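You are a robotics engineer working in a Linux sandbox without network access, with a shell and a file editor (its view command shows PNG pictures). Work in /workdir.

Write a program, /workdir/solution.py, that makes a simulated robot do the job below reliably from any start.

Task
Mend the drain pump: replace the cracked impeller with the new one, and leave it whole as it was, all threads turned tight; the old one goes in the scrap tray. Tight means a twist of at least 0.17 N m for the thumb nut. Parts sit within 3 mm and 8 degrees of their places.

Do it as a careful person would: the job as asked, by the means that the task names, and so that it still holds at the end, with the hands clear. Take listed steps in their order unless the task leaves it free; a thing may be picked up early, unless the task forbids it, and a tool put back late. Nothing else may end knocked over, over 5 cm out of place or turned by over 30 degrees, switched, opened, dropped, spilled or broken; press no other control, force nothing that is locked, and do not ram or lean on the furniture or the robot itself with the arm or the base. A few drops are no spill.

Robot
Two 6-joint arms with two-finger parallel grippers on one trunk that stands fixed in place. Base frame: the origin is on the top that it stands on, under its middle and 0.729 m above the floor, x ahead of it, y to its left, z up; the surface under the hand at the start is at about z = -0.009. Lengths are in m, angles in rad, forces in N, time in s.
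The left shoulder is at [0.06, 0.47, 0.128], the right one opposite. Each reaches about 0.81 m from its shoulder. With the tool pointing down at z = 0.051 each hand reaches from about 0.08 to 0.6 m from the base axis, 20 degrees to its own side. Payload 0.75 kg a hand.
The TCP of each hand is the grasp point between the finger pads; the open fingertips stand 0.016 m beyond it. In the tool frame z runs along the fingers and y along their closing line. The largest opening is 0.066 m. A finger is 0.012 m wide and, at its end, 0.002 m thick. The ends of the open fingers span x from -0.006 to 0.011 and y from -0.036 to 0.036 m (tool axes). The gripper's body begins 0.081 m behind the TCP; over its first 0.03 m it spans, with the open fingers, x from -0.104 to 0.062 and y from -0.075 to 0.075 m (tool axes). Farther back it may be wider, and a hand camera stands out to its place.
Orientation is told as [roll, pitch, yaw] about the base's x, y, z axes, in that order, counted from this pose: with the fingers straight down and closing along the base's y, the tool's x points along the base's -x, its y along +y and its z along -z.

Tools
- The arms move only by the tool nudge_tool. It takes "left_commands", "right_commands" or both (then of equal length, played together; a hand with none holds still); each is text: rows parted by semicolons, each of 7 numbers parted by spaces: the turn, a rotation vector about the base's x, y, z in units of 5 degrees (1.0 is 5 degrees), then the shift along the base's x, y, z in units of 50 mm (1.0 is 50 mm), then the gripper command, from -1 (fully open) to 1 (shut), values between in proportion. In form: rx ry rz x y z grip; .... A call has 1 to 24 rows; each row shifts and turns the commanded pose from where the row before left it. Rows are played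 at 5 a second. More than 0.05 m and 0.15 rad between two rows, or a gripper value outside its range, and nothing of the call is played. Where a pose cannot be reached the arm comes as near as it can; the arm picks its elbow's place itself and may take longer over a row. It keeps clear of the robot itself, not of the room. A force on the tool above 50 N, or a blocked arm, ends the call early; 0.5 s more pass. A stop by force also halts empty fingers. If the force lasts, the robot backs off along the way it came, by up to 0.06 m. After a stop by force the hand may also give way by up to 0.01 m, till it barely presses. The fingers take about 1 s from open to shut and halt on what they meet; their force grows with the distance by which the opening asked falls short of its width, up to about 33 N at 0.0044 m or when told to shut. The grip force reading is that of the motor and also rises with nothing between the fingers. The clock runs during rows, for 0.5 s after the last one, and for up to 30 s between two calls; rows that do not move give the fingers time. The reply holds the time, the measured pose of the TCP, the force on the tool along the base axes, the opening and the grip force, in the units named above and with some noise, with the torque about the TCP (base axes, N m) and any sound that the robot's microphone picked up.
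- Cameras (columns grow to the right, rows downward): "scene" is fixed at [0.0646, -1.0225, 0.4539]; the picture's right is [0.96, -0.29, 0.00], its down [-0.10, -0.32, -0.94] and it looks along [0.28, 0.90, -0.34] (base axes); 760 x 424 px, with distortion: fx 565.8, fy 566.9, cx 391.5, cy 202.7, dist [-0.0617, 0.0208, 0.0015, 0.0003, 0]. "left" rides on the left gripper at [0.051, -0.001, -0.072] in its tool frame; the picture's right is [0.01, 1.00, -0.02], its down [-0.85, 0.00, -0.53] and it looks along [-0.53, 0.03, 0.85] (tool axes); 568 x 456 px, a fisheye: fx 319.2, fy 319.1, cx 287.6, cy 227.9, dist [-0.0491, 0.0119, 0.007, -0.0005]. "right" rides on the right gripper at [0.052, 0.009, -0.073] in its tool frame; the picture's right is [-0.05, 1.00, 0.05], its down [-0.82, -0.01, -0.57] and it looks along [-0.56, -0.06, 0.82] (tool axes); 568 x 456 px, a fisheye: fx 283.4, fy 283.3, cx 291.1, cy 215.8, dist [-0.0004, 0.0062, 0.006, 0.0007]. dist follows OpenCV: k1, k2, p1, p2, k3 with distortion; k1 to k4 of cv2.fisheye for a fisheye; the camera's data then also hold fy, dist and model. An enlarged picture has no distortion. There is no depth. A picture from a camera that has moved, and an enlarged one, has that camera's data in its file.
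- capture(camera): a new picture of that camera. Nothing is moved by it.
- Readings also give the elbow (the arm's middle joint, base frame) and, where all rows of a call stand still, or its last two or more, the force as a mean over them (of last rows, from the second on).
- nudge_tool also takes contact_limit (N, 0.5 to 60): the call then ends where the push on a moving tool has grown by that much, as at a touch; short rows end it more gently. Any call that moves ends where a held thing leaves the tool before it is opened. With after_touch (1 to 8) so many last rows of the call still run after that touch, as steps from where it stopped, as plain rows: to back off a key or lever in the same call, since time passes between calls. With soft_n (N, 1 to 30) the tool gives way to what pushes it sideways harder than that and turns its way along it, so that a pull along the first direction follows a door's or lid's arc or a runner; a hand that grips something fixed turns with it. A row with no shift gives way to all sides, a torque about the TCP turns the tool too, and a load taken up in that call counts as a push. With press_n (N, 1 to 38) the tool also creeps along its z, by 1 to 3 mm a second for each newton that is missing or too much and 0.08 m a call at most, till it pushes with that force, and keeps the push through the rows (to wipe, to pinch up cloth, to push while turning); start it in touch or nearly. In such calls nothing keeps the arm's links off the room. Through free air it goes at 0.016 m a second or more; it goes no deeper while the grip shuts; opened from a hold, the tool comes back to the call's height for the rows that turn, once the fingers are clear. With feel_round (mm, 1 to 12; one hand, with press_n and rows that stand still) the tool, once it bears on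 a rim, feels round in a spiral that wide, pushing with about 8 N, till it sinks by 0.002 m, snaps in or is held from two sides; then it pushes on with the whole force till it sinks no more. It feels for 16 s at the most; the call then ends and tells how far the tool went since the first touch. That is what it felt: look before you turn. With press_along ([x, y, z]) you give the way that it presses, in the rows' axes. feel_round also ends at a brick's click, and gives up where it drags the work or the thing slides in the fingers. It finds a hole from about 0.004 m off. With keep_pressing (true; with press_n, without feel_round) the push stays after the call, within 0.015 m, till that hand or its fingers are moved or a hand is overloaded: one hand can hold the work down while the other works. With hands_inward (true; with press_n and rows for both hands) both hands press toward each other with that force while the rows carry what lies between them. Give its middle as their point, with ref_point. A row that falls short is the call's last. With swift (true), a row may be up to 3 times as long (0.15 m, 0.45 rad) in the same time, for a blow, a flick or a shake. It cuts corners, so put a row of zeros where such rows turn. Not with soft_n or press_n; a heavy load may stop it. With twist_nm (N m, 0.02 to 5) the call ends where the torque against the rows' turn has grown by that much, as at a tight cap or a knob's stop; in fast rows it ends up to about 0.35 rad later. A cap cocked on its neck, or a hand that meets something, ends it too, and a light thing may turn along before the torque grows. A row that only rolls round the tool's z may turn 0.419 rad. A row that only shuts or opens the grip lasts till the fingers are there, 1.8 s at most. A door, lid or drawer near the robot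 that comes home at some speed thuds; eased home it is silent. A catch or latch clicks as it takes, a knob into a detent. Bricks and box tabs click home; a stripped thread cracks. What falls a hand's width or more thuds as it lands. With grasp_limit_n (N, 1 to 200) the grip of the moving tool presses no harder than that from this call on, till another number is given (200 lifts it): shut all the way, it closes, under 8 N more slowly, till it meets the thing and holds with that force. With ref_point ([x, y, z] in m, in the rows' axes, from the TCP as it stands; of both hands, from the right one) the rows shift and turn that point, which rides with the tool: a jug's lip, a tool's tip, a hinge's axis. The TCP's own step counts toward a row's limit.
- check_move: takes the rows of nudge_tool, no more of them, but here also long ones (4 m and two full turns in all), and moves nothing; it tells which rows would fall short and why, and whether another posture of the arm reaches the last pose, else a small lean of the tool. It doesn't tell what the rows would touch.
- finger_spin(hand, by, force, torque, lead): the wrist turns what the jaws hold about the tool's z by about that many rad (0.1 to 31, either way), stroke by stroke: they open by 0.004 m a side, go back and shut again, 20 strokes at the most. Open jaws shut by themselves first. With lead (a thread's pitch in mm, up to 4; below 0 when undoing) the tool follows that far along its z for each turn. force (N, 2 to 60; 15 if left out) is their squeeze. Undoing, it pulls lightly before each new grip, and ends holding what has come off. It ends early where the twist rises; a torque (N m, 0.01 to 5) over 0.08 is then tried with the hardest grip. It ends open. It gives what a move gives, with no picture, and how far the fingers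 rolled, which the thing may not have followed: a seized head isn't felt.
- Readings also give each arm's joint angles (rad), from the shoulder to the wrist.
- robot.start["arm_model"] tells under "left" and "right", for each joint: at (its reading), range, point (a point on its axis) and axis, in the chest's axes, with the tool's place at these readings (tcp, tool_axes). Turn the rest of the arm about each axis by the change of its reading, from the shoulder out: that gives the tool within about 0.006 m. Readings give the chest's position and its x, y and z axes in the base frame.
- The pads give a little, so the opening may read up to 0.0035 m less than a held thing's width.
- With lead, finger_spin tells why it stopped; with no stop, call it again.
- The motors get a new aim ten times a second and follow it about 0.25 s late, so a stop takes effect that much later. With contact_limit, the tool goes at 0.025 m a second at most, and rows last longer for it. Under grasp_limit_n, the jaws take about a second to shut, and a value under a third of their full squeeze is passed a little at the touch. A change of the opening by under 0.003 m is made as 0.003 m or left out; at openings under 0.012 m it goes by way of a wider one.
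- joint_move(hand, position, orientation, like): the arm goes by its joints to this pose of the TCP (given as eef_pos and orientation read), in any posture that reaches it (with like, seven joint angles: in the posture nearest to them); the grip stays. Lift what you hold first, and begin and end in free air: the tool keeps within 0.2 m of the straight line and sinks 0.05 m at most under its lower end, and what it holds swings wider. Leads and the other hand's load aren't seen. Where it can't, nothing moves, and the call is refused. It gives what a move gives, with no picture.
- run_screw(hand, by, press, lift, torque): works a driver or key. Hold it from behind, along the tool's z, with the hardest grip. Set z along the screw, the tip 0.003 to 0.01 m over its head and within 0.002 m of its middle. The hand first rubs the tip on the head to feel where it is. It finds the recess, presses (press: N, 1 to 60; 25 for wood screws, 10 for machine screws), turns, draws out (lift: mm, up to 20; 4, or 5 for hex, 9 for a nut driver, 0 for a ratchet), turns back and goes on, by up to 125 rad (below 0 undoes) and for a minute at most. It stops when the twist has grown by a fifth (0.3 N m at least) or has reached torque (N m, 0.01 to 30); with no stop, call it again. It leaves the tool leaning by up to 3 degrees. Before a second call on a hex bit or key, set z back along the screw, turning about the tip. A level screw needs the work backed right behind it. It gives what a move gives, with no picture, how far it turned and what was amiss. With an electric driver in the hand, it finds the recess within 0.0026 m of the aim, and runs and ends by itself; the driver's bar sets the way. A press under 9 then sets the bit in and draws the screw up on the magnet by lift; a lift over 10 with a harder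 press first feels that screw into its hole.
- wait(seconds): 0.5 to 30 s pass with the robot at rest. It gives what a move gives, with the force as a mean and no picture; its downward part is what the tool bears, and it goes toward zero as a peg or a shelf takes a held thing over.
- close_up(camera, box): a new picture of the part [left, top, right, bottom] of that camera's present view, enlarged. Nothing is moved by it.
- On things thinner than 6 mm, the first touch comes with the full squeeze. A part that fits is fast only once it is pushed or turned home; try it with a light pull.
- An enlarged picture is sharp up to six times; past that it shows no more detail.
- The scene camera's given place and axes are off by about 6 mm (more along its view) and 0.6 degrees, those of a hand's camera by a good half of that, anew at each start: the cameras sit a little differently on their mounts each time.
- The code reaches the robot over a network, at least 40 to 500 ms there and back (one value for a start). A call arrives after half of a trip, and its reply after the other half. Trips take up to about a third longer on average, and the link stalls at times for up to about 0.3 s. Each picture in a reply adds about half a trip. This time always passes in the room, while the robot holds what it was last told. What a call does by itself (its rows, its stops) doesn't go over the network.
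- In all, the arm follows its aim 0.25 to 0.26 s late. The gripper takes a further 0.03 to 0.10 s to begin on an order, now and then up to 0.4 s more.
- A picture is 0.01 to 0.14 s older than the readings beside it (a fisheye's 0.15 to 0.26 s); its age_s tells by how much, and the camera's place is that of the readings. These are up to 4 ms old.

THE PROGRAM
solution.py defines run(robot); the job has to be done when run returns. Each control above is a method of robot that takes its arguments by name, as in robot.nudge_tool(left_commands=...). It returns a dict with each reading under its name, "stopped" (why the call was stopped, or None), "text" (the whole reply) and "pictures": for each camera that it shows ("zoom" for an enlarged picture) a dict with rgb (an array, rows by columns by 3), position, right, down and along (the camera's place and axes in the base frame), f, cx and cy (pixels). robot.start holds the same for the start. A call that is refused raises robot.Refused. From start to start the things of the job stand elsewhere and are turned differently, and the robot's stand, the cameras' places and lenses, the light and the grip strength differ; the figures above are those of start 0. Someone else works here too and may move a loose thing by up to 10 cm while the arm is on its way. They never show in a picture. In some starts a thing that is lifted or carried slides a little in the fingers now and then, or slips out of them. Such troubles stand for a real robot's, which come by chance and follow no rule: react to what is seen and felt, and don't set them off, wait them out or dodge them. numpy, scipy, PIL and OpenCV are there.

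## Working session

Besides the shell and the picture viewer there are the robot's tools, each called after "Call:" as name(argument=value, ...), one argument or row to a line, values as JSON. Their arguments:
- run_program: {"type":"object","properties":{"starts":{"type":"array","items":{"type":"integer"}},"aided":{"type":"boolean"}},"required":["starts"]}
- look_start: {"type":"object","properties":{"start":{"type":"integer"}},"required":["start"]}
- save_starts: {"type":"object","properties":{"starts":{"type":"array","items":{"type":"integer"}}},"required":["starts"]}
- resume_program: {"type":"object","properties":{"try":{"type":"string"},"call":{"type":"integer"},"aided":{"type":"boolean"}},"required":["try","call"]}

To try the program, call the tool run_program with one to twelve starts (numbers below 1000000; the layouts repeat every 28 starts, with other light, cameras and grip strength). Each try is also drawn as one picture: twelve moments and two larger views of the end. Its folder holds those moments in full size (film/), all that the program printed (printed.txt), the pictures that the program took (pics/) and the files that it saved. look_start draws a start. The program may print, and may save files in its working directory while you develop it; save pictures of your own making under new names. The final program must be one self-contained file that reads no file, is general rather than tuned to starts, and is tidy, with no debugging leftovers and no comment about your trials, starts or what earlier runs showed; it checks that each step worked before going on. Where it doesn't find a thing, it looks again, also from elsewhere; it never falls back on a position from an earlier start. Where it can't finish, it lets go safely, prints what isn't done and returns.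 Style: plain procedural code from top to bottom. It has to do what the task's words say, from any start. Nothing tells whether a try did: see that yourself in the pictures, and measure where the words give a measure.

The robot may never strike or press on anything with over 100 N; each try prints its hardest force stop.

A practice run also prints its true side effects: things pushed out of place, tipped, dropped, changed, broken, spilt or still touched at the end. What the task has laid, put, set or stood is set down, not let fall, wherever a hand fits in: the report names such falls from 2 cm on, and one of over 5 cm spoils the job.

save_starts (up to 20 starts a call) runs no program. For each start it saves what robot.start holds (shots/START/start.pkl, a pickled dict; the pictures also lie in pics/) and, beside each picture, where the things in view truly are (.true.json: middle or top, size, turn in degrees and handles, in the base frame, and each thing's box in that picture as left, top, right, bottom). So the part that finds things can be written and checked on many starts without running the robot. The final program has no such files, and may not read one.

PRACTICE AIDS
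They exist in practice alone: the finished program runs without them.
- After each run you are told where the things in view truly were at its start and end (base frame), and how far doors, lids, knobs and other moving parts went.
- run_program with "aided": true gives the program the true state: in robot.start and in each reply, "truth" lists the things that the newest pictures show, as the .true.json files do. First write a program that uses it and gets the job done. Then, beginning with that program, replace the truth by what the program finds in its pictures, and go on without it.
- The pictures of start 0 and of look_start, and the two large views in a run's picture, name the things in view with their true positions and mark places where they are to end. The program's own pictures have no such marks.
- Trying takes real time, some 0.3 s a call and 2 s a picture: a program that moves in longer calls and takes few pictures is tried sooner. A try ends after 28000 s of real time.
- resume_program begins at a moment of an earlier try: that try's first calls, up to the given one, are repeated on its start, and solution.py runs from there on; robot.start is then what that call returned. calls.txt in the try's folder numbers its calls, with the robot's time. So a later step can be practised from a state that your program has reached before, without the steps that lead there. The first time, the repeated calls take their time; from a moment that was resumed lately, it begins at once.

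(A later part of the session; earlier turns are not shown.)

```bash
cd /workdir && ls && wc -l src/*.py && cat build.py && cat src/a_geom.py src/b_parts.py
```

```text
P.json
bak
build.py
cams.pkl
cams.py
dev.py
devmodels.py
fing.py
fr.py
imp.py
k.py
k2.py
kin.py
leads.py
mont.py
obs.pkl
off.py
pics
pl.py
plot.py
refit.py
runs
shots
solution.py
src
start0
summ.py
t.py
tr.py
tr2.py
tray.py
v
x1.py
x2.py
x3.py
x4.py
x5.py
x6.py
x7.py
x8.py
  192 src/a_geom.py
   58 src/b_parts.py
  141 src/c_vision.py
  313 src/d_motion.py
  134 src/e_look.py
  263 src/f_find.py
  141 src/g_handle.py
   95 src/h_nuts.py
  130 src/y_job.py
   42 src/z_dev.py
 1509 total
import sys,re,glob,pickle,base64
# build.py [final] [extra.py] [resume=run:call]
args=sys.argv[1:]
final='final' in args
fs=sorted(glob.glob('/workdir/src/[a-y]_*.py'))
src=''.join(open(f).read() for f in fs)
if final:
    src=''.join(l for l in src.splitlines(True) if not l.rstrip().endswith('#D')).rstrip()+'\n'
else:
    src+='\n'+open('/workdir/src/z_dev.py').read()
    for a in args:
        if a.startswith('resume='):
            run,call=a[7:].split(':');f=open(f'/workdir/runs/{run}/states.pkl','rb')
            while True:
                c,tag,job=pickle.load(f)
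                if str(c)==call or tag==call: break
            print('resume at call',c,tag)
            src+='\ndef new_job(robot):\n    job=pickle.loads(base64.b64decode(%r));job["robot"]=robot;DEV["calls"]=%d;take_readings(job,robot.start) if "left_eef_pos" in robot.start else 0\n    return job\n'%(base64.b64encode(pickle.dumps(job)),c)
    for a in args:
        if a.endswith('.py'): src+='\n'+open(a).read()
compile(src,'solution.py','exec')
open('/workdir/solution.py','w').write(src)
import cv2
import numpy as np
from numpy.lib.stride_tricks import sliding_window_view
from scipy.linalg import block_diag
from scipy.spatial import ConvexHull

MM = 0.001
DEG = np.pi / 180
UP = np.array([0.0, 0.0, 1.0])
FINGERS_DOWN = np.diag([-1.0, 1.0, -1.0])


# ---------------------------------------------------------------- poses

def rot(vector):
    return cv2.Rodrigues(np.asarray(vector, float))[0]


def rotvec(R):
    v = np.array([R[2, 1] - R[1, 2], R[0, 2] - R[2, 0], R[1, 0] - R[0, 1]]) / 2
    sine, cosine = np.linalg.norm(v), (np.trace(R) - 1) / 2
    if cosine < -0.9:
        return cv2.Rodrigues(np.ascontiguousarray(R))[0].ravel()
    return v * (np.arctan2(sine, cosine) / sine if sine > 1e-12 else 1.0)


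def pose(position=(0, 0, 0), R=None):
    T = np.eye(4)
    T[:3, 3] = position
    if R is not None:
        T[:3, :3] = R
    return T


def level(position, yaw):
    return pose(position, rot(UP * yaw))


def inv(T):
    return pose(-T[:3, :3].T @ T[:3, 3], T[:3, :3].T)


def apply(T, points):
    return np.asarray(points, float) @ T[:3, :3].T + T[:3, 3]


def shifted(T, by):
    return pose(T[:3, 3] + by, T[:3, :3])


def plus(T, step):
    """T after a shift step[:3] and a turn step[3:] about its own origin."""
    return pose(T[:3, 3] + step[:3], rot(step[3:]) @ T[:3, :3])


def minus(A, B):
    """The step that takes B to A."""
    return np.r_[A[:3, 3] - B[:3, 3], rotvec(A[:3, :3] @ B[:3, :3].T)]


def unit(v):
    return v / np.maximum(np.linalg.norm(v, axis=-1, keepdims=True), 1e-12)


def size(v):
    return float(np.linalg.norm(v))


def wrap(angle, period=2 * np.pi):
    return (angle + period / 2) % period - period / 2


def yaw_of(T):
    return float(np.arctan2(-T[0, 1], T[1, 1]))


def tilt_of(T):
    return float(np.arccos(np.clip(T[2, 2], -1, 1)))


def swing(a, b):
    """The smallest rotation that takes direction a to direction b."""
    axis = np.cross(a, b)
    return rot(unit(axis) * np.arctan2(size(axis), np.dot(a, b)))


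# ---------------------------------------------------------------- shapes (given in mm)

def path(points, spacing=1.5):
    """Evenly spaced rows of [point, direction] along a polyline."""
    points = np.asarray(points, float)
    steps = np.diff(points, axis=0)
    ends = np.r_[0, np.cumsum(np.linalg.norm(steps, axis=1))]
    count = max(2, int(round(ends[-1] / spacing)))
    at = (np.arange(count) + 0.5) * ends[-1] / count
    k = np.searchsorted(ends, at) - 1
    along = unit(steps[k])
    return np.c_[points[k] + along * (at - ends[k])[:, None], along]


def ring(radius, z, y=0.0, count=None):
    count = count or int(np.clip(4 * radius, 28, 120))
    a = np.arange(count) * 2 * np.pi / count
    return np.c_[radius * np.cos(a), y + radius * np.sin(a), np.full(count, z), -np.sin(a), np.cos(a), 0 * a]


def piece(edges=(), corners=None, sides=()):
    """Sharp edges, the corners of a convex body that hides what is behind it, and round sides."""
    return {"edges": list(edges), "bodies": [] if corners is None else [np.asarray(corners, float)],
            "sides": list(sides)}


def cylinder(radius, z0, z1, y=0.0, hole=0.0, top_radius=None, foot=True, top=True):
    upper = top_radius or radius
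    edges = [ring(upper, z1, y)] * top + [ring(radius, z0, y)] * foot + [ring(hole, z1, y)] * bool(hole)
    corners = np.r_[ring(radius, z0, y, 24), ring(upper, z1, y, 24)][:, :3]
    return piece(edges, corners, [np.array([0, y, z0, radius, 0, y, z1, upper])])


def prism(outline, z0, z1, spacing=2.0, foot=True):
    outline = np.asarray(outline, float)
    low, high = (np.c_[outline, np.full(len(outline), z)] for z in (z0, z1))
    edges = [path(np.r_[face, face[:1]], spacing) for face in [high] + [low] * foot]
    if len(outline) == 4:
        edges += [path([a, b], spacing) for a, b in zip(low, high)]
    return piece(edges, np.r_[low, high])


def block(x0, x1, y0, y1, z0, z1, spacing=2.0, foot=True):
    return prism([(x0, y0), (x1, y0), (x1, y1), (x0, y1)], z0, z1, spacing, foot)


def wall(line, thickness, z0, z1):
    """The pieces of a thin upright wall along a curved line."""
    out = unit(np.cross(np.gradient(line, axis=0), UP)) * thickness / 2
    tops, feet = ([line + side * out + UP * z for side in (-1, 1)] for z in (z1, z0))
    edges = [path(np.r_[top, foot[-1:]], 1.8) for top, foot in zip(tops, feet)] + [path(foot, 3.5) for foot in feet]
    return [piece(edges)] + [piece(corners=np.vstack([e[k:k + 3:2] for e in tops + feet])) for k in range(0, len(line) - 2, 2)]


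def round_outline(circles):
    """The outline of a band stretched round circles (x, y, radius)."""
    points = np.vstack([ring(r, 0, y, 72)[:, :2] + (x, 0) for x, y, r in circles])
    return points[ConvexHull(points).vertices]


def placed(pieces, T):
    R = T[:3, :3]
    return [{"edges": [np.c_[apply(T, e[:, :3]), e[:, 3:] @ R.T] for e in p["edges"]],
             "bodies": [apply(T, b) for b in p["bodies"]],
             "sides": [np.r_[apply(T, s[:3]), s[3], apply(T, s[4:7]), s[7]] for s in p["sides"]]} for p in pieces]


def shape(pieces, scale=1.0):
    """Pieces joined into one model, in metres."""
    k = scale * MM
    bodies = [b * k for p in pieces for b in p["bodies"]]
    faces = [np.unique(ConvexHull(b).equations.round(7), axis=0) for b in bodies]
    edges = [e for p in pieces for e in p["edges"]] + [np.zeros((0, 6))]
    return {"edges": np.vstack(edges) * [k, k, k, 1, 1, 1], "sides": [s * k for p in pieces for s in p["sides"]],
            "faces": np.vstack(faces + [np.zeros((0, 4))]), "first": np.cumsum([0] + [len(f) for f in faces])[:-1]}


def hidden(model, points, eye, margin=-0.15 * MM):
    """Which points the model's bodies hide from the eye (all in the model's frame)."""
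    if not len(model["faces"]) or not len(points):
        return np.zeros(len(points), bool)
    normals, offsets = model["faces"][:, :3], model["faces"][:, 3] - margin
    at_point = (points @ normals.T + offsets).astype(np.float32)
    change = (normals @ eye + offsets).astype(np.float32) - at_point
    change[change == 0] = 1e-12
    crossing = -at_point / change
    enter = np.maximum.reduceat(np.where(change < 0, crossing, 0), model["first"], axis=1)
    leave = np.minimum.reduceat(np.where(change > 0, crossing, 1), model["first"], axis=1)
    return (np.maximum(enter, 0) < np.minimum(leave, 1)).any(axis=1)


def outlines(model, eye):
    """The model's sharp edges and the outlines of its round sides, as seen from the eye."""
    rows = [model["edges"]]
    for side in model["sides"]:
        a, b = side[:3], side[4:7]
        axis = unit(b - a)
        height = (eye - a) @ axis
        out = eye - a - height * axis
        cosine = (side[3] + (side[7] - side[3]) * height / size(b - a)) / max(size(out), 1e-9)
        if abs(cosine) < 0.9:
            for sign in (-1, 1):
                way = cosine * unit(out) + sign * np.sqrt(1 - cosine ** 2) * np.cross(axis, unit(out))
                rows.append(path([a + way * side[3], b + way * side[7]], 2 * MM))
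    return np.vstack(rows)


# ---------------------------------------------------------------- the pump's parts, each with its foot at z = 0

STUD_Y, STUD_TOP = 52.0, 125.9
COVER = [block(-23.9, 23.9, -64, 64, 0, 7.7), cylinder(12.93, 7.7, 24.7, top=False),
         cylinder(14.16, 24.7, 31.85, hole=10.87, top_radius=12.5), piece([ring(4, 7.7, y) for y in (-STUD_Y, STUD_Y)])]
NUT = [cylinder(6.4, 0, 5.4, top=False), cylinder(12.2, 5.4, 15.8, hole=3.5)]
KNURL = ring(1, 0, count=72)[:, :3] * [[1 if mark == "^" else 0.96] for mark in
                                       "^^_^^^__^^__^__^^^__^^_^^^_^^^_^^^_^^^__^^__^^_^^__^^__^^___^___^___^^__"]
KNURLED_NUT = [piece([path(np.r_[KNURL, KNURL[:1]] * radius + UP * z, 0.5)
                      for radius, z in ((12.5, 5.35), (12.5, 15.5), (12.1, 16), (3.66, 16))], cylinder(12, 5.5, 15.9)["bodies"][0])]
OUTLET = [cylinder(9.52, 36, 62.9, top=False, foot=False), cylinder(10.67, 62.9, 70, hole=7.35, top_radius=9)]
HOUSING = ([cylinder(36.4, 0, 21.45), cylinder(21.67, 21.45, 37.85, hole=13.74)]
           + [block(-11, 11, side * 35, side * 63.9, 0, 7.6) for side in (-1, 1)]
           + [cylinder(8.9, 7.6, 37.65, side * STUD_Y, hole=4) for side in (-1, 1)]
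           + placed(OUTLET, pose((0, 0, 11.25), rot((0, -np.pi / 2, 0)))))
VANE = wall([rot(UP * (0.527 + 0.61 * t))[:, 0] * (7.6 + 18.2 * t) for t in np.linspace(0, 1, 9)], 1.6, 2.2, 12.5)
IMPELLER = ([cylinder(26, 0, 2.2), cylinder(8, 2.2, 21.2, hole=3.4, foot=False)]
            + [p for k in range(6) for p in placed(VANE, level((0, 0, 0), k * np.pi / 3))])
FLANGE = round_outline([(0, 0, 43.9)] + [(x, y, 7.65) for x in (-9.15, 9.15) for y in (-59.05, 59.05)])
STUDS = {side: [cylinder(2.87, 68, 124.4, side * STUD_Y, top=False),
                cylinder(2.87, 124.4, STUD_TOP, side * STUD_Y, top_radius=2, foot=False)] for side in (-1, 1)}
MOTOR = ([block(-49.5, 59.4, -74.45, 74.45, 0, 6.6, 3, foot=False), block(-30.5, 30.5, -30.1, 30.1, 6.6, 33.4, 4),
          piece(corners=block(28, 57, -30, 30, 6, 36)["bodies"][0]), cylinder(23.5, 33.4, 60.3, top=False, foot=False),
          prism(FLANGE, 60.3, 68), piece([ring(30.9, 70.7, count=90), ring(28.05, 70.55, count=90)])]
         + STUDS[-1] + STUDS[1])
TRAY = [prism(round_outline([(x, y, 19.5) for x in (-30.5, 30.5) for y in (-45.5, 45.5)]), 0, 22, foot=False)]

# seat: its place on the motor; pin: how far the shaft or stud reaches up from there; width: across the fingers;
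# tips: the fingertips' height on it; turns: its symmetry
PARTS = {
    "old impeller": {"pieces": IMPELLER, "seat": (0, 0, 70.4), "pin": 19, "width": 16, "tips": 14.5, "top": 21.5, "turns": 6},
    "new impeller": {"pieces": IMPELLER, "seat": (0, 0, 70.4), "pin": 19, "width": 16, "tips": 14.5, "top": 21.5, "turns": 6},
    "housing": {"pieces": HOUSING, "seat": (0, 0, 68), "pin": 58, "width": 43.3, "tips": 25, "top": 38, "turns": 1},
    "cover": {"pieces": COVER, "seat": (0, 0, 105.8), "pin": 20.1, "width": 27, "tips": 15, "top": 32, "turns": 2},
    "left nut": {"pieces": NUT, "seat": (0, STUD_Y, 113.7), "pin": 12.2, "width": 24.6, "tips": 5, "top": 16, "turns": 0},
    "right nut": {"pieces": NUT, "seat": (0, -STUD_Y, 113.7), "pin": 12.2, "width": 24.6, "tips": 5, "top": 16, "turns": 0},
}

# The hand, in the tool's frame.
FINGERTIP = 15.8 * MM
PAD_MIDDLE = 3.0 * MM
NUT_AXIS = 2.0 * MM
WIDEST = 0.066
WRIST_END = 2.85


def finger_shape(gap):
    """Both fingers in the tool's frame, with the edges that the hand's camera sees in outline."""
    outline = np.array([(-14.3, 3.64, -20), (-1.35, 0, 15.8), (8.68, 0, 15.8), (8.68, 1.6, 15.8), (15.5, 18.15, -20)])
    wedge = np.r_[outline, [(-1.35, 1.6, 15.8), (-29, 7.7, -60), (23.3, 7.7, -60), (23.3, 37, -60), (-29, 37, -60)]]
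    knuckle = np.array([(x, y, z) for x in (-30, 20) for y in (12, 42) for z in (-24, -60)])
    pieces = []
    for side in (-1, 1):
        flip, out = (1, side, 1), (0, side * (gap / 2 / MM - 0.1), 0)
        pieces += [piece([path(outline * flip + out, 0.6)], wedge * flip + out), piece([], knuckle * flip + out)]
    return shape(pieces)
```

```bash
cd /workdir && cat src/c_vision.py src/d_motion.py
```

```text
# ---------------------------------------------------------------- fitting a model's edges to a picture

def pixels(picture, points):
    """Where points of the camera's frame fall in a picture."""
    if picture.get("model") == "fisheye":
        off_axis = np.maximum(np.hypot(points[:, 0], points[:, 1]), 1e-9)
        angle = np.minimum(np.arctan2(off_axis, points[:, 2]), 1.4)
        bent = angle * np.polyval(np.r_[picture["dist"][::-1], 1], angle ** 2)
        flat = points[:, :2] * (bent / off_axis)[:, None]
    else:
        flat = points[:, :2] / np.maximum(points[:, 2:], 1e-3)
    return flat * (picture["f"], picture.get("fy", picture["f"])) + (picture["cx"] - 0.5, picture["cy"] - 0.5)


def sample(image, uv):
    uv = np.asarray(uv, np.float32)
    grid = uv if uv.ndim == 3 else uv[None]
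    got = cv2.remap(image, grid[..., 0], grid[..., 1], cv2.INTER_LINEAR)
    return got if uv.ndim == 3 else got[0]


def prepared(picture):
    """A picture with its colour gradients, in units of a clear edge."""
    image = cv2.GaussianBlur(np.sqrt(picture["rgb"].astype(np.float32) + 8), (0, 0), 1.0)
    gx, gy = cv2.Scharr(image, -1, 1, 0) / 32, cv2.Scharr(image, -1, 0, 1) / 32
    grain = np.median(np.sqrt((gx ** 2 + gy ** 2).sum(axis=2)))
    clear = np.float32(0.05 + 3 * grain)
    return dict(picture, gx=gx / clear, gy=gy / clear, maps={})


def visible(picture, model, T, blockers=(), most=900):
    """Edge points of a model at pose T (camera frame) that the picture should show."""
    rows = outlines(model, inv(T)[:3, 3])
    rows = rows[::max(1, len(rows) // (2 * most))]
    points = apply(T, rows[:, :3])
    uv = pixels(picture, points)
    keep = (points[:, 2] > 0.02) & (uv > 4).all(axis=1) & (uv < np.array(picture["rgb"].shape[1::-1]) - 5).all(axis=1)
    keep &= np.linalg.norm(np.cross(unit(points), rows[:, 3:] @ T[:3, :3].T), axis=1) > 0.25
    keep[keep] = ~hidden(model, rows[keep, :3], inv(T)[:3, 3])
    for other, at in blockers:
        back = inv(at)
        keep[keep] = ~hidden(other, apply(back, points[keep]), back[:3, 3], 0.7 * MM)
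    return rows[keep]


def projected(picture, rows, T):
    points = apply(T, rows[:, :3])
    uv = pixels(picture, points)
    along = unit(pixels(picture, points + rows[:, 3:] @ T[:3, :3].T * 1e-4) - uv)
    return points, uv, np.c_[-along[:, 1], along[:, 0]]


def edges_across(picture, uv, normals, reach):
    """For each point: the offsets along its normal at which like-directed edges lie, and their strengths."""
    steps = np.arange(-reach - 1, reach + 2, dtype=float)
    grid = uv[:, None] + normals[:, None] * steps[None, :, None]
    gx, gy = sample(picture["gx"], grid), sample(picture["gy"], grid)
    nx, ny = normals[:, None, :1], normals[:, None, 1:]
    across = np.linalg.norm(gx * nx + gy * ny, axis=2)
    askew = np.linalg.norm(gx * ny - gy * nx, axis=2)[:, 1:-1]
    before, here, after = across[:, :-2], across[:, 1:-1], across[:, 2:]
    peak = (here > before) & (here >= after)
    offsets = steps[1:-1] + peak * 0.5 * (after - before) / np.maximum(2 * here - before - after, 1e-6)
    return offsets, peak * np.clip(here - 1.5 * askew - 0.15, 0, 3)


def tie(up, across, height, tilt, turn):
    """The information in a pose that is known to within these spreads."""
    along = np.outer(up, up)
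    flat = np.eye(3) - along
    return block_diag(flat / across ** 2 + along / height ** 2, flat / tilt ** 2 + along / turn ** 2)


def fit(picture, model, T, blockers, prior, reach=8):
    """Refines the pose T of a model. Gives the pose, the share of its edges found, and the fit's information."""
    first = T
    result = {"pose": T, "score": 0.0, "count": 0, "info": np.zeros((6, 6))}
    for widths in ([0.6 * reach, 0.45 * reach, 0.3 * reach], [0.25 * reach + 0.5, 1.8, 1.3], [1.0, 0.8, 0.8]):
        rows = visible(picture, model, T, blockers)
        if len(rows) < 25:
            return result
        points, uv, normals = projected(picture, rows, T)
        moves = [np.eye(3)[k] + 0 * points for k in range(3)] + [np.cross(np.eye(3)[k], points - T[:3, 3]) for k in range(3)]
        J = np.stack([((pixels(picture, points + 1e-5 * m) - uv) * normals).sum(axis=1) / 1e-5 for m in moves], axis=1)
        offsets, strengths = edges_across(picture, uv, normals, int(2 * widths[0]) + 2)
        step = np.zeros(6)
        for width in np.repeat(widths, 2):
            likely = strengths * np.exp(-0.5 * ((offsets - (J @ step)[:, None]) / width) ** 2)
            best = likely.argmax(axis=1)[:, None]
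            weight = np.take_along_axis(likely, best, 1)[:, 0]
            weight = weight / np.maximum(np.take_along_axis(strengths, best, 1)[:, 0], 1)
            weighted = J.T * weight / (2 * width) ** 2
            info = weighted @ J
            step = np.linalg.solve(info + prior, weighted @ np.take_along_axis(offsets, best, 1)[:, 0] - prior @ minus(T, first))
        T = plus(T, step)
    near = np.abs(offsets - (J @ step)[:, None]) < 1.3
    found = np.minimum(2 * (strengths * near).max(axis=1), 1)
    return {"pose": T, "score": float(found.mean()), "count": len(rows), "info": info}


def edge_maps(picture, cell):
    """For eight directions: how near each cell of the picture lies to an edge of that direction."""
    if cell not in picture["maps"]:
        gx, gy = picture["gx"], picture["gy"]
        xx, xy, yy = (gx * gx).sum(axis=2), (gx * gy).sum(axis=2), (gy * gy).sum(axis=2)
        maps = []
        for angle in np.arange(8) * np.pi / 8:
            c, s = np.float32(np.cos(angle)), np.float32(np.sin(angle))
            across = np.maximum(c * c * xx + 2 * c * s * xy + s * s * yy, 0)
            strength = np.sqrt(across) - 1.8 * np.sqrt(np.maximum(xx + yy - across, 0))
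            strength = cv2.dilate(np.clip(2 * strength - 0.9, 0, 1), np.ones((cell | 1, cell | 1), np.uint8))
            strength = cv2.GaussianBlur(strength, (0, 0), 0.6 * cell)[::cell, ::cell]
            maps.append(strength - 0.7 * cv2.blur(strength, (13, 13)))
        picture["maps"][cell] = np.array(maps)
    return picture["maps"][cell]


def search(picture, model, guesses, up, span, blockers, slack, keep=3, cell=3):
    """Slides each guessed pose by up to span across the direction up, and fits the best matches."""
    found = []
    for T in guesses:
        rows = visible(picture, model, T, blockers, most=200)
        if len(rows) < 25:
            continue
        points, uv, normals = projected(picture, rows, T)
        middle = points.mean(axis=0)
        ways = swing(UP, up if up[2] > 0 else -up)[:, :2].T
        per_metre = (pixels(picture, middle + ways * 1e-4) - pixels(picture, middle[None])) / 1e-4
        half = int(np.clip(span * np.linalg.norm(per_metre, axis=1).max() / cell, 1, 45))
        maps = np.pad(edge_maps(picture, cell), ((0, 0), (half, half + 1), (half, half + 1)))
        direction = np.round(np.arctan2(normals[:, 1], normals[:, 0]) * 8 / np.pi).astype(int) % 8
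        u, v = np.round(uv / cell).astype(int).T
        scores = sliding_window_view(maps, (2 * half + 1,) * 2, axis=(1, 2))[direction, v, u].sum(axis=0) / (len(rows) + 20)
        row, column = np.unravel_index(scores.argmax(), scores.shape)
        slide = np.linalg.solve(per_metre.T, (np.array([column, row]) - half) * cell) @ ways
        found.append((scores.max(), shifted(T, slide)))
    found.sort(key=lambda f: -f[0])
    fits = [fit(picture, model, T, blockers, tie(up, *slack), reach=2 * cell + 1) for _, T in found[:keep]]
    return sorted(fits, key=lambda f: -f["score"] * f["count"] / (f["count"] + 20))


# ---------------------------------------------------------------- the arms

JOINTS = [0, 1, 3, 4, 5, 6]
USUAL_JOINTS = np.array([1.1, 0.3, 1.3, 0.0, 1.6, 0.8])
DEAD_BAND = np.array([0.005, 0.0115, 0.01, 0.0015, 0.001, 0.006])
JITTER = np.array([0.0012, 0.002, 0.003, 0.001, 0.001, 0.002])
STIFFNESS = np.array([75.0, 250.0, 190.0, 65.0, 90.0, 15.0])

# The calibration holds, for each arm, joint offsets, their drift with the angle and the camera's error on its
# mount; then the size of the pump's parts and the pump's place (x, y, z, yaw).
SLOTS = {"left": 0, "right": 18}
SCALE, PUMP = 36, slice(37, 41)
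ARM_SPREAD = [0.02, 0.012, 0.015, 0.05, 0.035, 0.04] + [0.008] * 5 + [0.002] + [0.0003] * 3 + [0.002] * 3


def forward(arm, q):
    """The tool's pose at these joint angles, and its Jacobian."""
    model = arm["model"]
    T, axes, points = arm["chest"], [], []
    for angle, j in zip(q, JOINTS):
        axis, point = unit(np.array(model["axis"][j])), np.array(model["point"][j])
        axes.append(T[:3, :3] @ axis)
        points.append(apply(T, point))
        R = rot(axis * (angle - model["at"][j]))
        T = T @ pose(point - R @ point, R)
    T = T @ pose(model["tcp"], squared(np.transpose(model["tool_axes"])))
    return T, np.c_[np.cross(axes, T[:3, 3] - points), axes].T


def squared(R):
    u, _, vt = np.linalg.svd(R)
    return u @ vt


def within_range(arm, q):
    low, high = np.array(arm["model"]["range"])[JOINTS].T
    return np.clip(q, low + [0.02, 0.02, 0.3, 0.02, 0.02, 0.02], high - 0.02)


def joints_for(arm, T, q):
    """The joint angles near q that bring the tool to T, or as near to it as the arm reaches."""
    weights = np.array([1, 1, 1, 0.2, 0.2, 0.2])
    for _ in range(40):
        now, J = forward(arm, q)
        miss, J = minus(T, now) * weights, J * weights[:, None]
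        for _ in range(3):
            step = np.linalg.solve(J.T @ J + 1e-6 * np.eye(6), J.T @ miss)
            J = J * (np.abs(within_range(arm, q + np.sign(step)) - within_range(arm, q)) > 1e-9)
        q, before = within_range(arm, q + step / max(1.0, np.abs(step).max() / 0.3)), q
        if size(q - before) < 1e-6:
            break
    return q


def joint_error(x, arm, q):
    own = x[SLOTS[arm["name"]]:]
    return own[:6] + own[6:12] * (q - USUAL_JOINTS)


def tool_pose(job, arm, x=None):
    """Where the tool truly is."""
    x = job["x"] if x is None else x
    return forward(arm, arm["q"] + joint_error(x, arm, arm["q"]))[0]


def camera_mount(job, arm, x=None):
    x = job["x"] if x is None else x
    return plus(np.eye(4), x[SLOTS[arm["name"]]:][12:18]) @ arm["camera"]


def camera_pose(job, arm, x=None):
    return tool_pose(job, arm, x) @ camera_mount(job, arm, x)


def hand(position, yaw, lean=(0, 0, 0)):
    """A tool pose with the fingers down."""
    return pose(position, rot(lean) @ rot(UP * yaw) @ FINGERS_DOWN)


def hand_angles(arm, T):
    """The yaw (within the wrist's range) and the lean of a tool pose."""
    lean = swing(UP, -T[:3, 2])
    facing = heading(arm, T[:3, 3])
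    return facing + wrap(yaw_of(lean.T @ T[:3, :3]) - facing), rotvec(lean)


def heading(arm, point):
    """The yaw at which the wrist stands in the middle of its range over that point."""
    return float(np.arctan2(point[1] - arm["shoulder"][1], point[0] - arm["shoulder"][0]))


def distance(arm, point):
    return size(np.asarray(point)[:2] - arm["shoulder"][:2])


def take_readings(job, reply):
    for name, arm in job["arms"].items():
        roll, pitch, yaw = reply[name + "_orientation"]
        arm["read"] = pose(reply[name + "_eef_pos"], rot((0, 0, yaw)) @ rot((0, pitch, 0)) @ rot((roll, 0, 0)) @ FINGERS_DOWN)
        rounded = np.array(reply[name + "_joint angles"])[JOINTS]
        T, J = forward(arm, rounded)
        arm["q"] = rounded + np.linalg.solve(J.T @ J + 0.02 ** 2 * np.eye(6), J.T @ minus(arm["read"], T))
        arm["gap"] = reply[name + "_finger_gap"]
        arm["force"] = np.array(reply[name + "_contact_force"])
        arm["torque"] = np.array(reply[name + "_ft_torque"])
    return reply


def sag(arm, q):
    """By how much each joint's aim has to lead it to bear the arm's weight."""
    forearm = np.sin(q[1] + q[2])
    return np.array([0, -0.013 * forearm - 0.019 * np.sin(q[1]), -0.012 * forearm, 0, 0.002, 0]) + arm["trim"]


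def note_lead(arm):
    """Where each joint's aim stands in the band of its friction, from -1 to 1."""
    arm["lead"] = np.clip((arm["aim"] - arm["q"] - sag(arm, arm["q"])) / DEAD_BAND, -1, 1)


def play(job, arm, aims, grips=None):
    """Plays a row for each set of joint aims. A stop, or a part that slips away, interrupts the step."""
    rows = []
    for q, grip in zip(aims, grips or [arm["grip"]] * len(aims)):
        T = forward(arm, q)[0]
        step = minus(T, forward(arm, arm["aim"])[0])
        only_roll = size(np.cross(step[3:], T[:3, 2])) < 0.008
        count = int(max(size(step[:3]) / 0.048, size(step[3:]) / (0.41 if only_roll else 0.145))) + 1
        numbers = np.r_[step[3:] / (5 * DEG * count), step[:3] / (0.05 * count), grip]
        rows += [" ".join(f"{n:.5f}" for n in numbers)] * count
        arm["aim"], arm["grip"] = q, grip
    for first in range(0, len(rows), 24):
        commands = {arm["name"] + "_commands": "; ".join(rows[first:first + 24])}
        reply = take_readings(job, job["robot"].nudge_tool(**commands))
        trace(job, arm, reply)  #D
        if reply["stopped"]:
            raise InterruptedError(reply["stopped"])
    if arm["holds"] and not gripping(job, arm):
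        raise InterruptedError(f"the {arm['holds']} slipped out of the fingers")


def gripping(job, arm):
    return arm["gap"] > 0.3 * PARTS[arm["holds"]]["width"] * mm(job)


def aim_anew(job, arm):
    """Sets the arm's aim to where the arm stands, since a stop leaves it unknown."""
    take_readings(job, job["robot"].wait(seconds=1))
    aim = within_range(arm, arm["q"] + sag(arm, arm["q"]))
    T = forward(arm, aim)[0]
    R = T[:3, :3] @ FINGERS_DOWN
    angles = np.array([np.arctan2(R[2, 1], R[2, 2]), -np.arcsin(R[2, 0]), np.arctan2(R[1, 0], R[0, 0])])
    take_readings(job, job["robot"].joint_move(hand=arm["name"], position=T[:3, 3].tolist(), orientation=angles.tolist(),
                                               like=np.insert(aim, 2, 0).tolist()))
    arm["aim"] = aim
    note_lead(arm)


def glide(job, arm, goals, pace=0.03):
    """Moves the tool through free air in straight lines between true poses, by about pace metres a row."""
    now, last, lead = tool_pose(job, arm), arm["q"], arm["lead"]
    q = last + joint_error(job["x"], arm, last)
    aims = []
    for goal in goals:
        (yaw0, lean0), (yaw1, lean1) = hand_angles(arm, now), hand_angles(arm, goal)
        shift = goal[:3, 3] - now[:3, 3]
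        count = int(max(size(shift) / pace, np.hypot(yaw1 - yaw0, size(lean1 - lean0)) / 0.09)) + 2
        for share in (1 - np.cos(np.pi * np.arange(1, count + 1) / count)) / 2:
            q = joints_for(arm, hand(now[:3, 3] + share * shift, yaw0 + share * (yaw1 - yaw0), lean0 + share * (lean1 - lean0)), q)
            station = q - joint_error(job["x"], arm, q - joint_error(job["x"], arm, q))
            lead, last = np.clip(lead + (station - last) / 0.003, -1, 1), station
            aims.append(within_range(arm, station + sag(arm, station) + 0.8 * DEAD_BAND * lead))
        now = goal
    play(job, arm, aims + aims[-1:])
    found = arm["aim"] - arm["q"] - sag(arm, arm["q"])
    log("    glide", arm["name"], "miss", (minus(tool_pose(job, arm), now)[:3] * 1000).round(1), "lead", lead.round(1), (found * 1000).round(0), "trim", (arm["trim"] * 1000).round(0))  #D
    arm["trim"] = arm["trim"] + 0.3 * np.clip(found - DEAD_BAND * lead, -0.012, 0.012)
    note_lead(arm)


def miss_of(job, arm, goal, tip):
    """The shift and turn that would take the point tip beyond the TCP to where goal has it."""
    return minus(goal @ pose(UP * tip), tool_pose(job, arm) @ pose(UP * tip))


def inch(job, arm, miss, tip, allowed):
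    """Makes one short move of the point tip beyond the TCP, sparing the joints that stick as far as is allowed."""
    now, J = forward(arm, arm["q"] + joint_error(job["x"], arm, arm["q"]))
    J = np.r_[J[:3] + np.cross(J[3:].T, now[:3, 2] * tip).T, J[3:]] / allowed[:, None]
    choices = []
    for pick in range(16):
        used = np.array([pick & 1, pick & 2, pick & 4, 1, 1, pick & 8]) > 0
        step = np.zeros(6)
        step[used] = np.linalg.lstsq(J[:, used], miss / allowed, rcond=None)[0]
        left = np.abs(miss / allowed - J @ step).max()
        choices.append((max(left - 0.7, 0) * 20 + left + 0.3 * np.sum((J * JITTER)[:, used] ** 2), step))
    step = min(choices, key=lambda c: c[0])[1]
    lead = np.where(np.abs(step) > 0.0004, np.sign(step), np.clip(arm["lead"], -0.6, 0.6))
    start, slack = arm["q"], 0.85 * DEAD_BAND * (lead - arm["lead"])
    count = int(size(miss[:3]) / (3 * MM)) + 1
    play(job, arm, [within_range(arm, arm["aim"] + slack + step * min(k / count, 1)) for k in range(1, count + 2)])
    slid = arm["q"] - start
    arm["lead"] = np.where(np.abs(slid) > 0.0025, np.sign(slid), np.clip(arm["lead"] + (step + slack - slid) / DEAD_BAND, -1, 1))


def settle(job, arm, goal, tip, across):
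    """Brings the point tip beyond the TCP to within across of where goal has it."""
    allowed = np.array([across, across, 1.3 * MM, 0.9 * DEG, 0.9 * DEG, 8 * DEG])
    for _ in range(8):
        miss = miss_of(job, arm, goal, tip)
        log("    settle", (miss * 1000).round(1))  #D
        if (np.abs(miss) < allowed).all():
            break
        inch(job, arm, miss, tip, allowed)


def slide(job, arm, shift):
    """Shifts the aim without turning it, which the arm follows most smoothly, and takes up the first joint's slack."""
    start, J = forward(arm, arm["aim"])
    swivel, before, lead = np.linalg.solve(J, np.r_[shift, 0, 0, 0])[0], arm["q"][0], arm["lead"][0]
    slack = 0.55 * DEAD_BAND[0] * (np.sign(swivel) - lead) * (abs(swivel) > 0.0007)
    count = int(size(shift) / (3 * MM)) + 1
    play(job, arm, [joints_for(arm, shifted(start, J[:3, 0] * slack + shift * min(k / count, 1)), arm["aim"])
                    for k in range(1, count + 2)])
    note_lead(arm)
    slid = arm["q"][0] - before
    arm["lead"][0] = np.sign(slid) if abs(slid) > 0.0012 else np.clip(lead + (swivel + slack) / DEAD_BAND[0], -1, 1)


def creep(job, arm, goal, tip=FINGERTIP, stride=8 * MM, force=5.0, leeway=0.0):
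    """Goes straight up or down to goal in short strides, till force resists. Gives the way that is left."""
    miss = miss_of(job, arm, goal, tip)
    way, behind, drag = np.sign(miss[2]), 0.0, 3.0
    turning_round = way * arm["lead"][2] > -0.2
    while way * miss[2] > 0.8 * MM:
        before = way * miss[2]
        asked = min(stride, max(0.6 * before, min(before, 2.5 * MM)))
        shift = np.r_[unit(miss[:2]) * np.clip(0.9 * (size(miss[:2]) - leeway), 0, 1.8 * MM), way * asked]
        if turning_round:
            inch(job, arm, np.r_[shift, 0, 0, 0], tip, np.array([0.5 * MM, 0.5 * MM, 0.8 * MM, DEG, DEG, DEG]))
        else:
            slide(job, arm, shift)
        miss, turning_round = miss_of(job, arm, goal, tip), False
        behind = max(behind + asked - before + way * miss[2], 0)
        resistance = -way * arm["force"][2]
        log("    creep", (miss * 1000).round(1), "behind %.1f" % (behind * 1000), "F", arm["force"])  #D
        if behind < 1.2 * MM:
            drag = np.clip(resistance, 2, 6)
        elif behind > 2 * MM and resistance > drag + force or behind > 16 * MM:
            break
    return way * miss[2]


def drive(job, arm, goal, tip, most):
    """Goes straight up or down to goal against a tight fit, with a force that grows to most. Gives the way that is left."""
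    miss = miss_of(job, arm, goal, tip)
    way, newtons, bound = np.sign(miss[2]), 2.0, np.array([0.4 * MM, 0.4 * MM, 3 * MM, 0.008, 0.008, 0])
    while way * miss[2] > 0.8 * MM and newtons <= most:
        before, J = way * miss[2], forward(arm, arm["q"] + joint_error(job["x"], arm, arm["q"]))[1]
        step = np.linalg.solve(J, np.clip(miss, -bound, bound))
        lead = step + DEAD_BAND * np.clip(step / 0.002, -0.85, 0.85) + way * newtons * J[2] / STIFFNESS
        play(job, arm, [within_range(arm, arm["q"] + sag(arm, arm["q"]) + lead)] * 2)
        note_lead(arm)
        miss = miss_of(job, arm, goal, tip)
        log("    drive", (miss * 1000).round(1), "newtons", newtons, "F", arm["force"], "M", arm["torque"])  #D
        newtons += 3.0 * (before - way * miss[2] < min(1.5 * MM, before / 2))
    return way * miss[2]


def grip_for(gap):
    return float(np.clip(1 - 2 * gap / WIDEST, -1, 1))


def set_fingers(job, arm, gap):
    if abs(grip_for(gap) - arm["grip"]) > 0.02:
        play(job, arm, [arm["aim"]] * 2, [grip_for(gap)] * 2)


def ease(job, arm, gap=None):
    """Stops pushing and lets the arm hang where it is; then opens the fingers to gap."""
    aim = arm["q"] + sag(arm, arm["q"]) + DEAD_BAND * (0, -0.4, 0, 0, 0, 0)
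    arm["holds"] = arm["holds"] if gap is None else None
    play(job, arm, [aim] * 3, [arm["grip"]] * 2 + [arm["grip"] if gap is None else grip_for(gap)])
    note_lead(arm)


def push(job, arm, newtons):
    """Bears straight down on what the hand touches."""
    torques = -newtons * forward(arm, arm["q"] + joint_error(job["x"], arm, arm["q"]))[1][2]
    lead = torques / STIFFNESS + DEAD_BAND * np.clip(torques / 0.5, -0.5, 0.5)
    play(job, arm, [within_range(arm, arm["q"] + sag(arm, arm["q"]) + lead)] * 3)
    note_lead(arm)
    state(job, arm, "push %g" % newtons)  #D


def wrist_angle(arm):
    return arm["side"] * arm["aim"][5]


def roll(job, arm, to, rise=0.0, pace=0.4):
    """Rolls the wrist to the angle to (anticlockwise from above), round the axis of a nut between the pads."""
    first, turn = arm["aim"], to - wrist_angle(arm)
    start, J = forward(arm, first)
    count = int(abs(turn) / pace) + 1
    aims = []
    for share in np.arange(1, count + 1) / count:
        orbit = apply(start @ level((NUT_AXIS, 0, 0), -turn * share), (-NUT_AXIS, 0, 0)) - start[:3, 3]
        wrist = np.linalg.solve(J[:2, 3:5], orbit[:2])
        aims.append(first + np.r_[0, rise * share / J[2, 1], 0, wrist, arm["side"] * turn * share])
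    play(job, arm, aims + aims[-1:])
    note_lead(arm)
    state(job, arm, "roll %.2f" % (arm["side"] * arm["q"][5]))  #D
```

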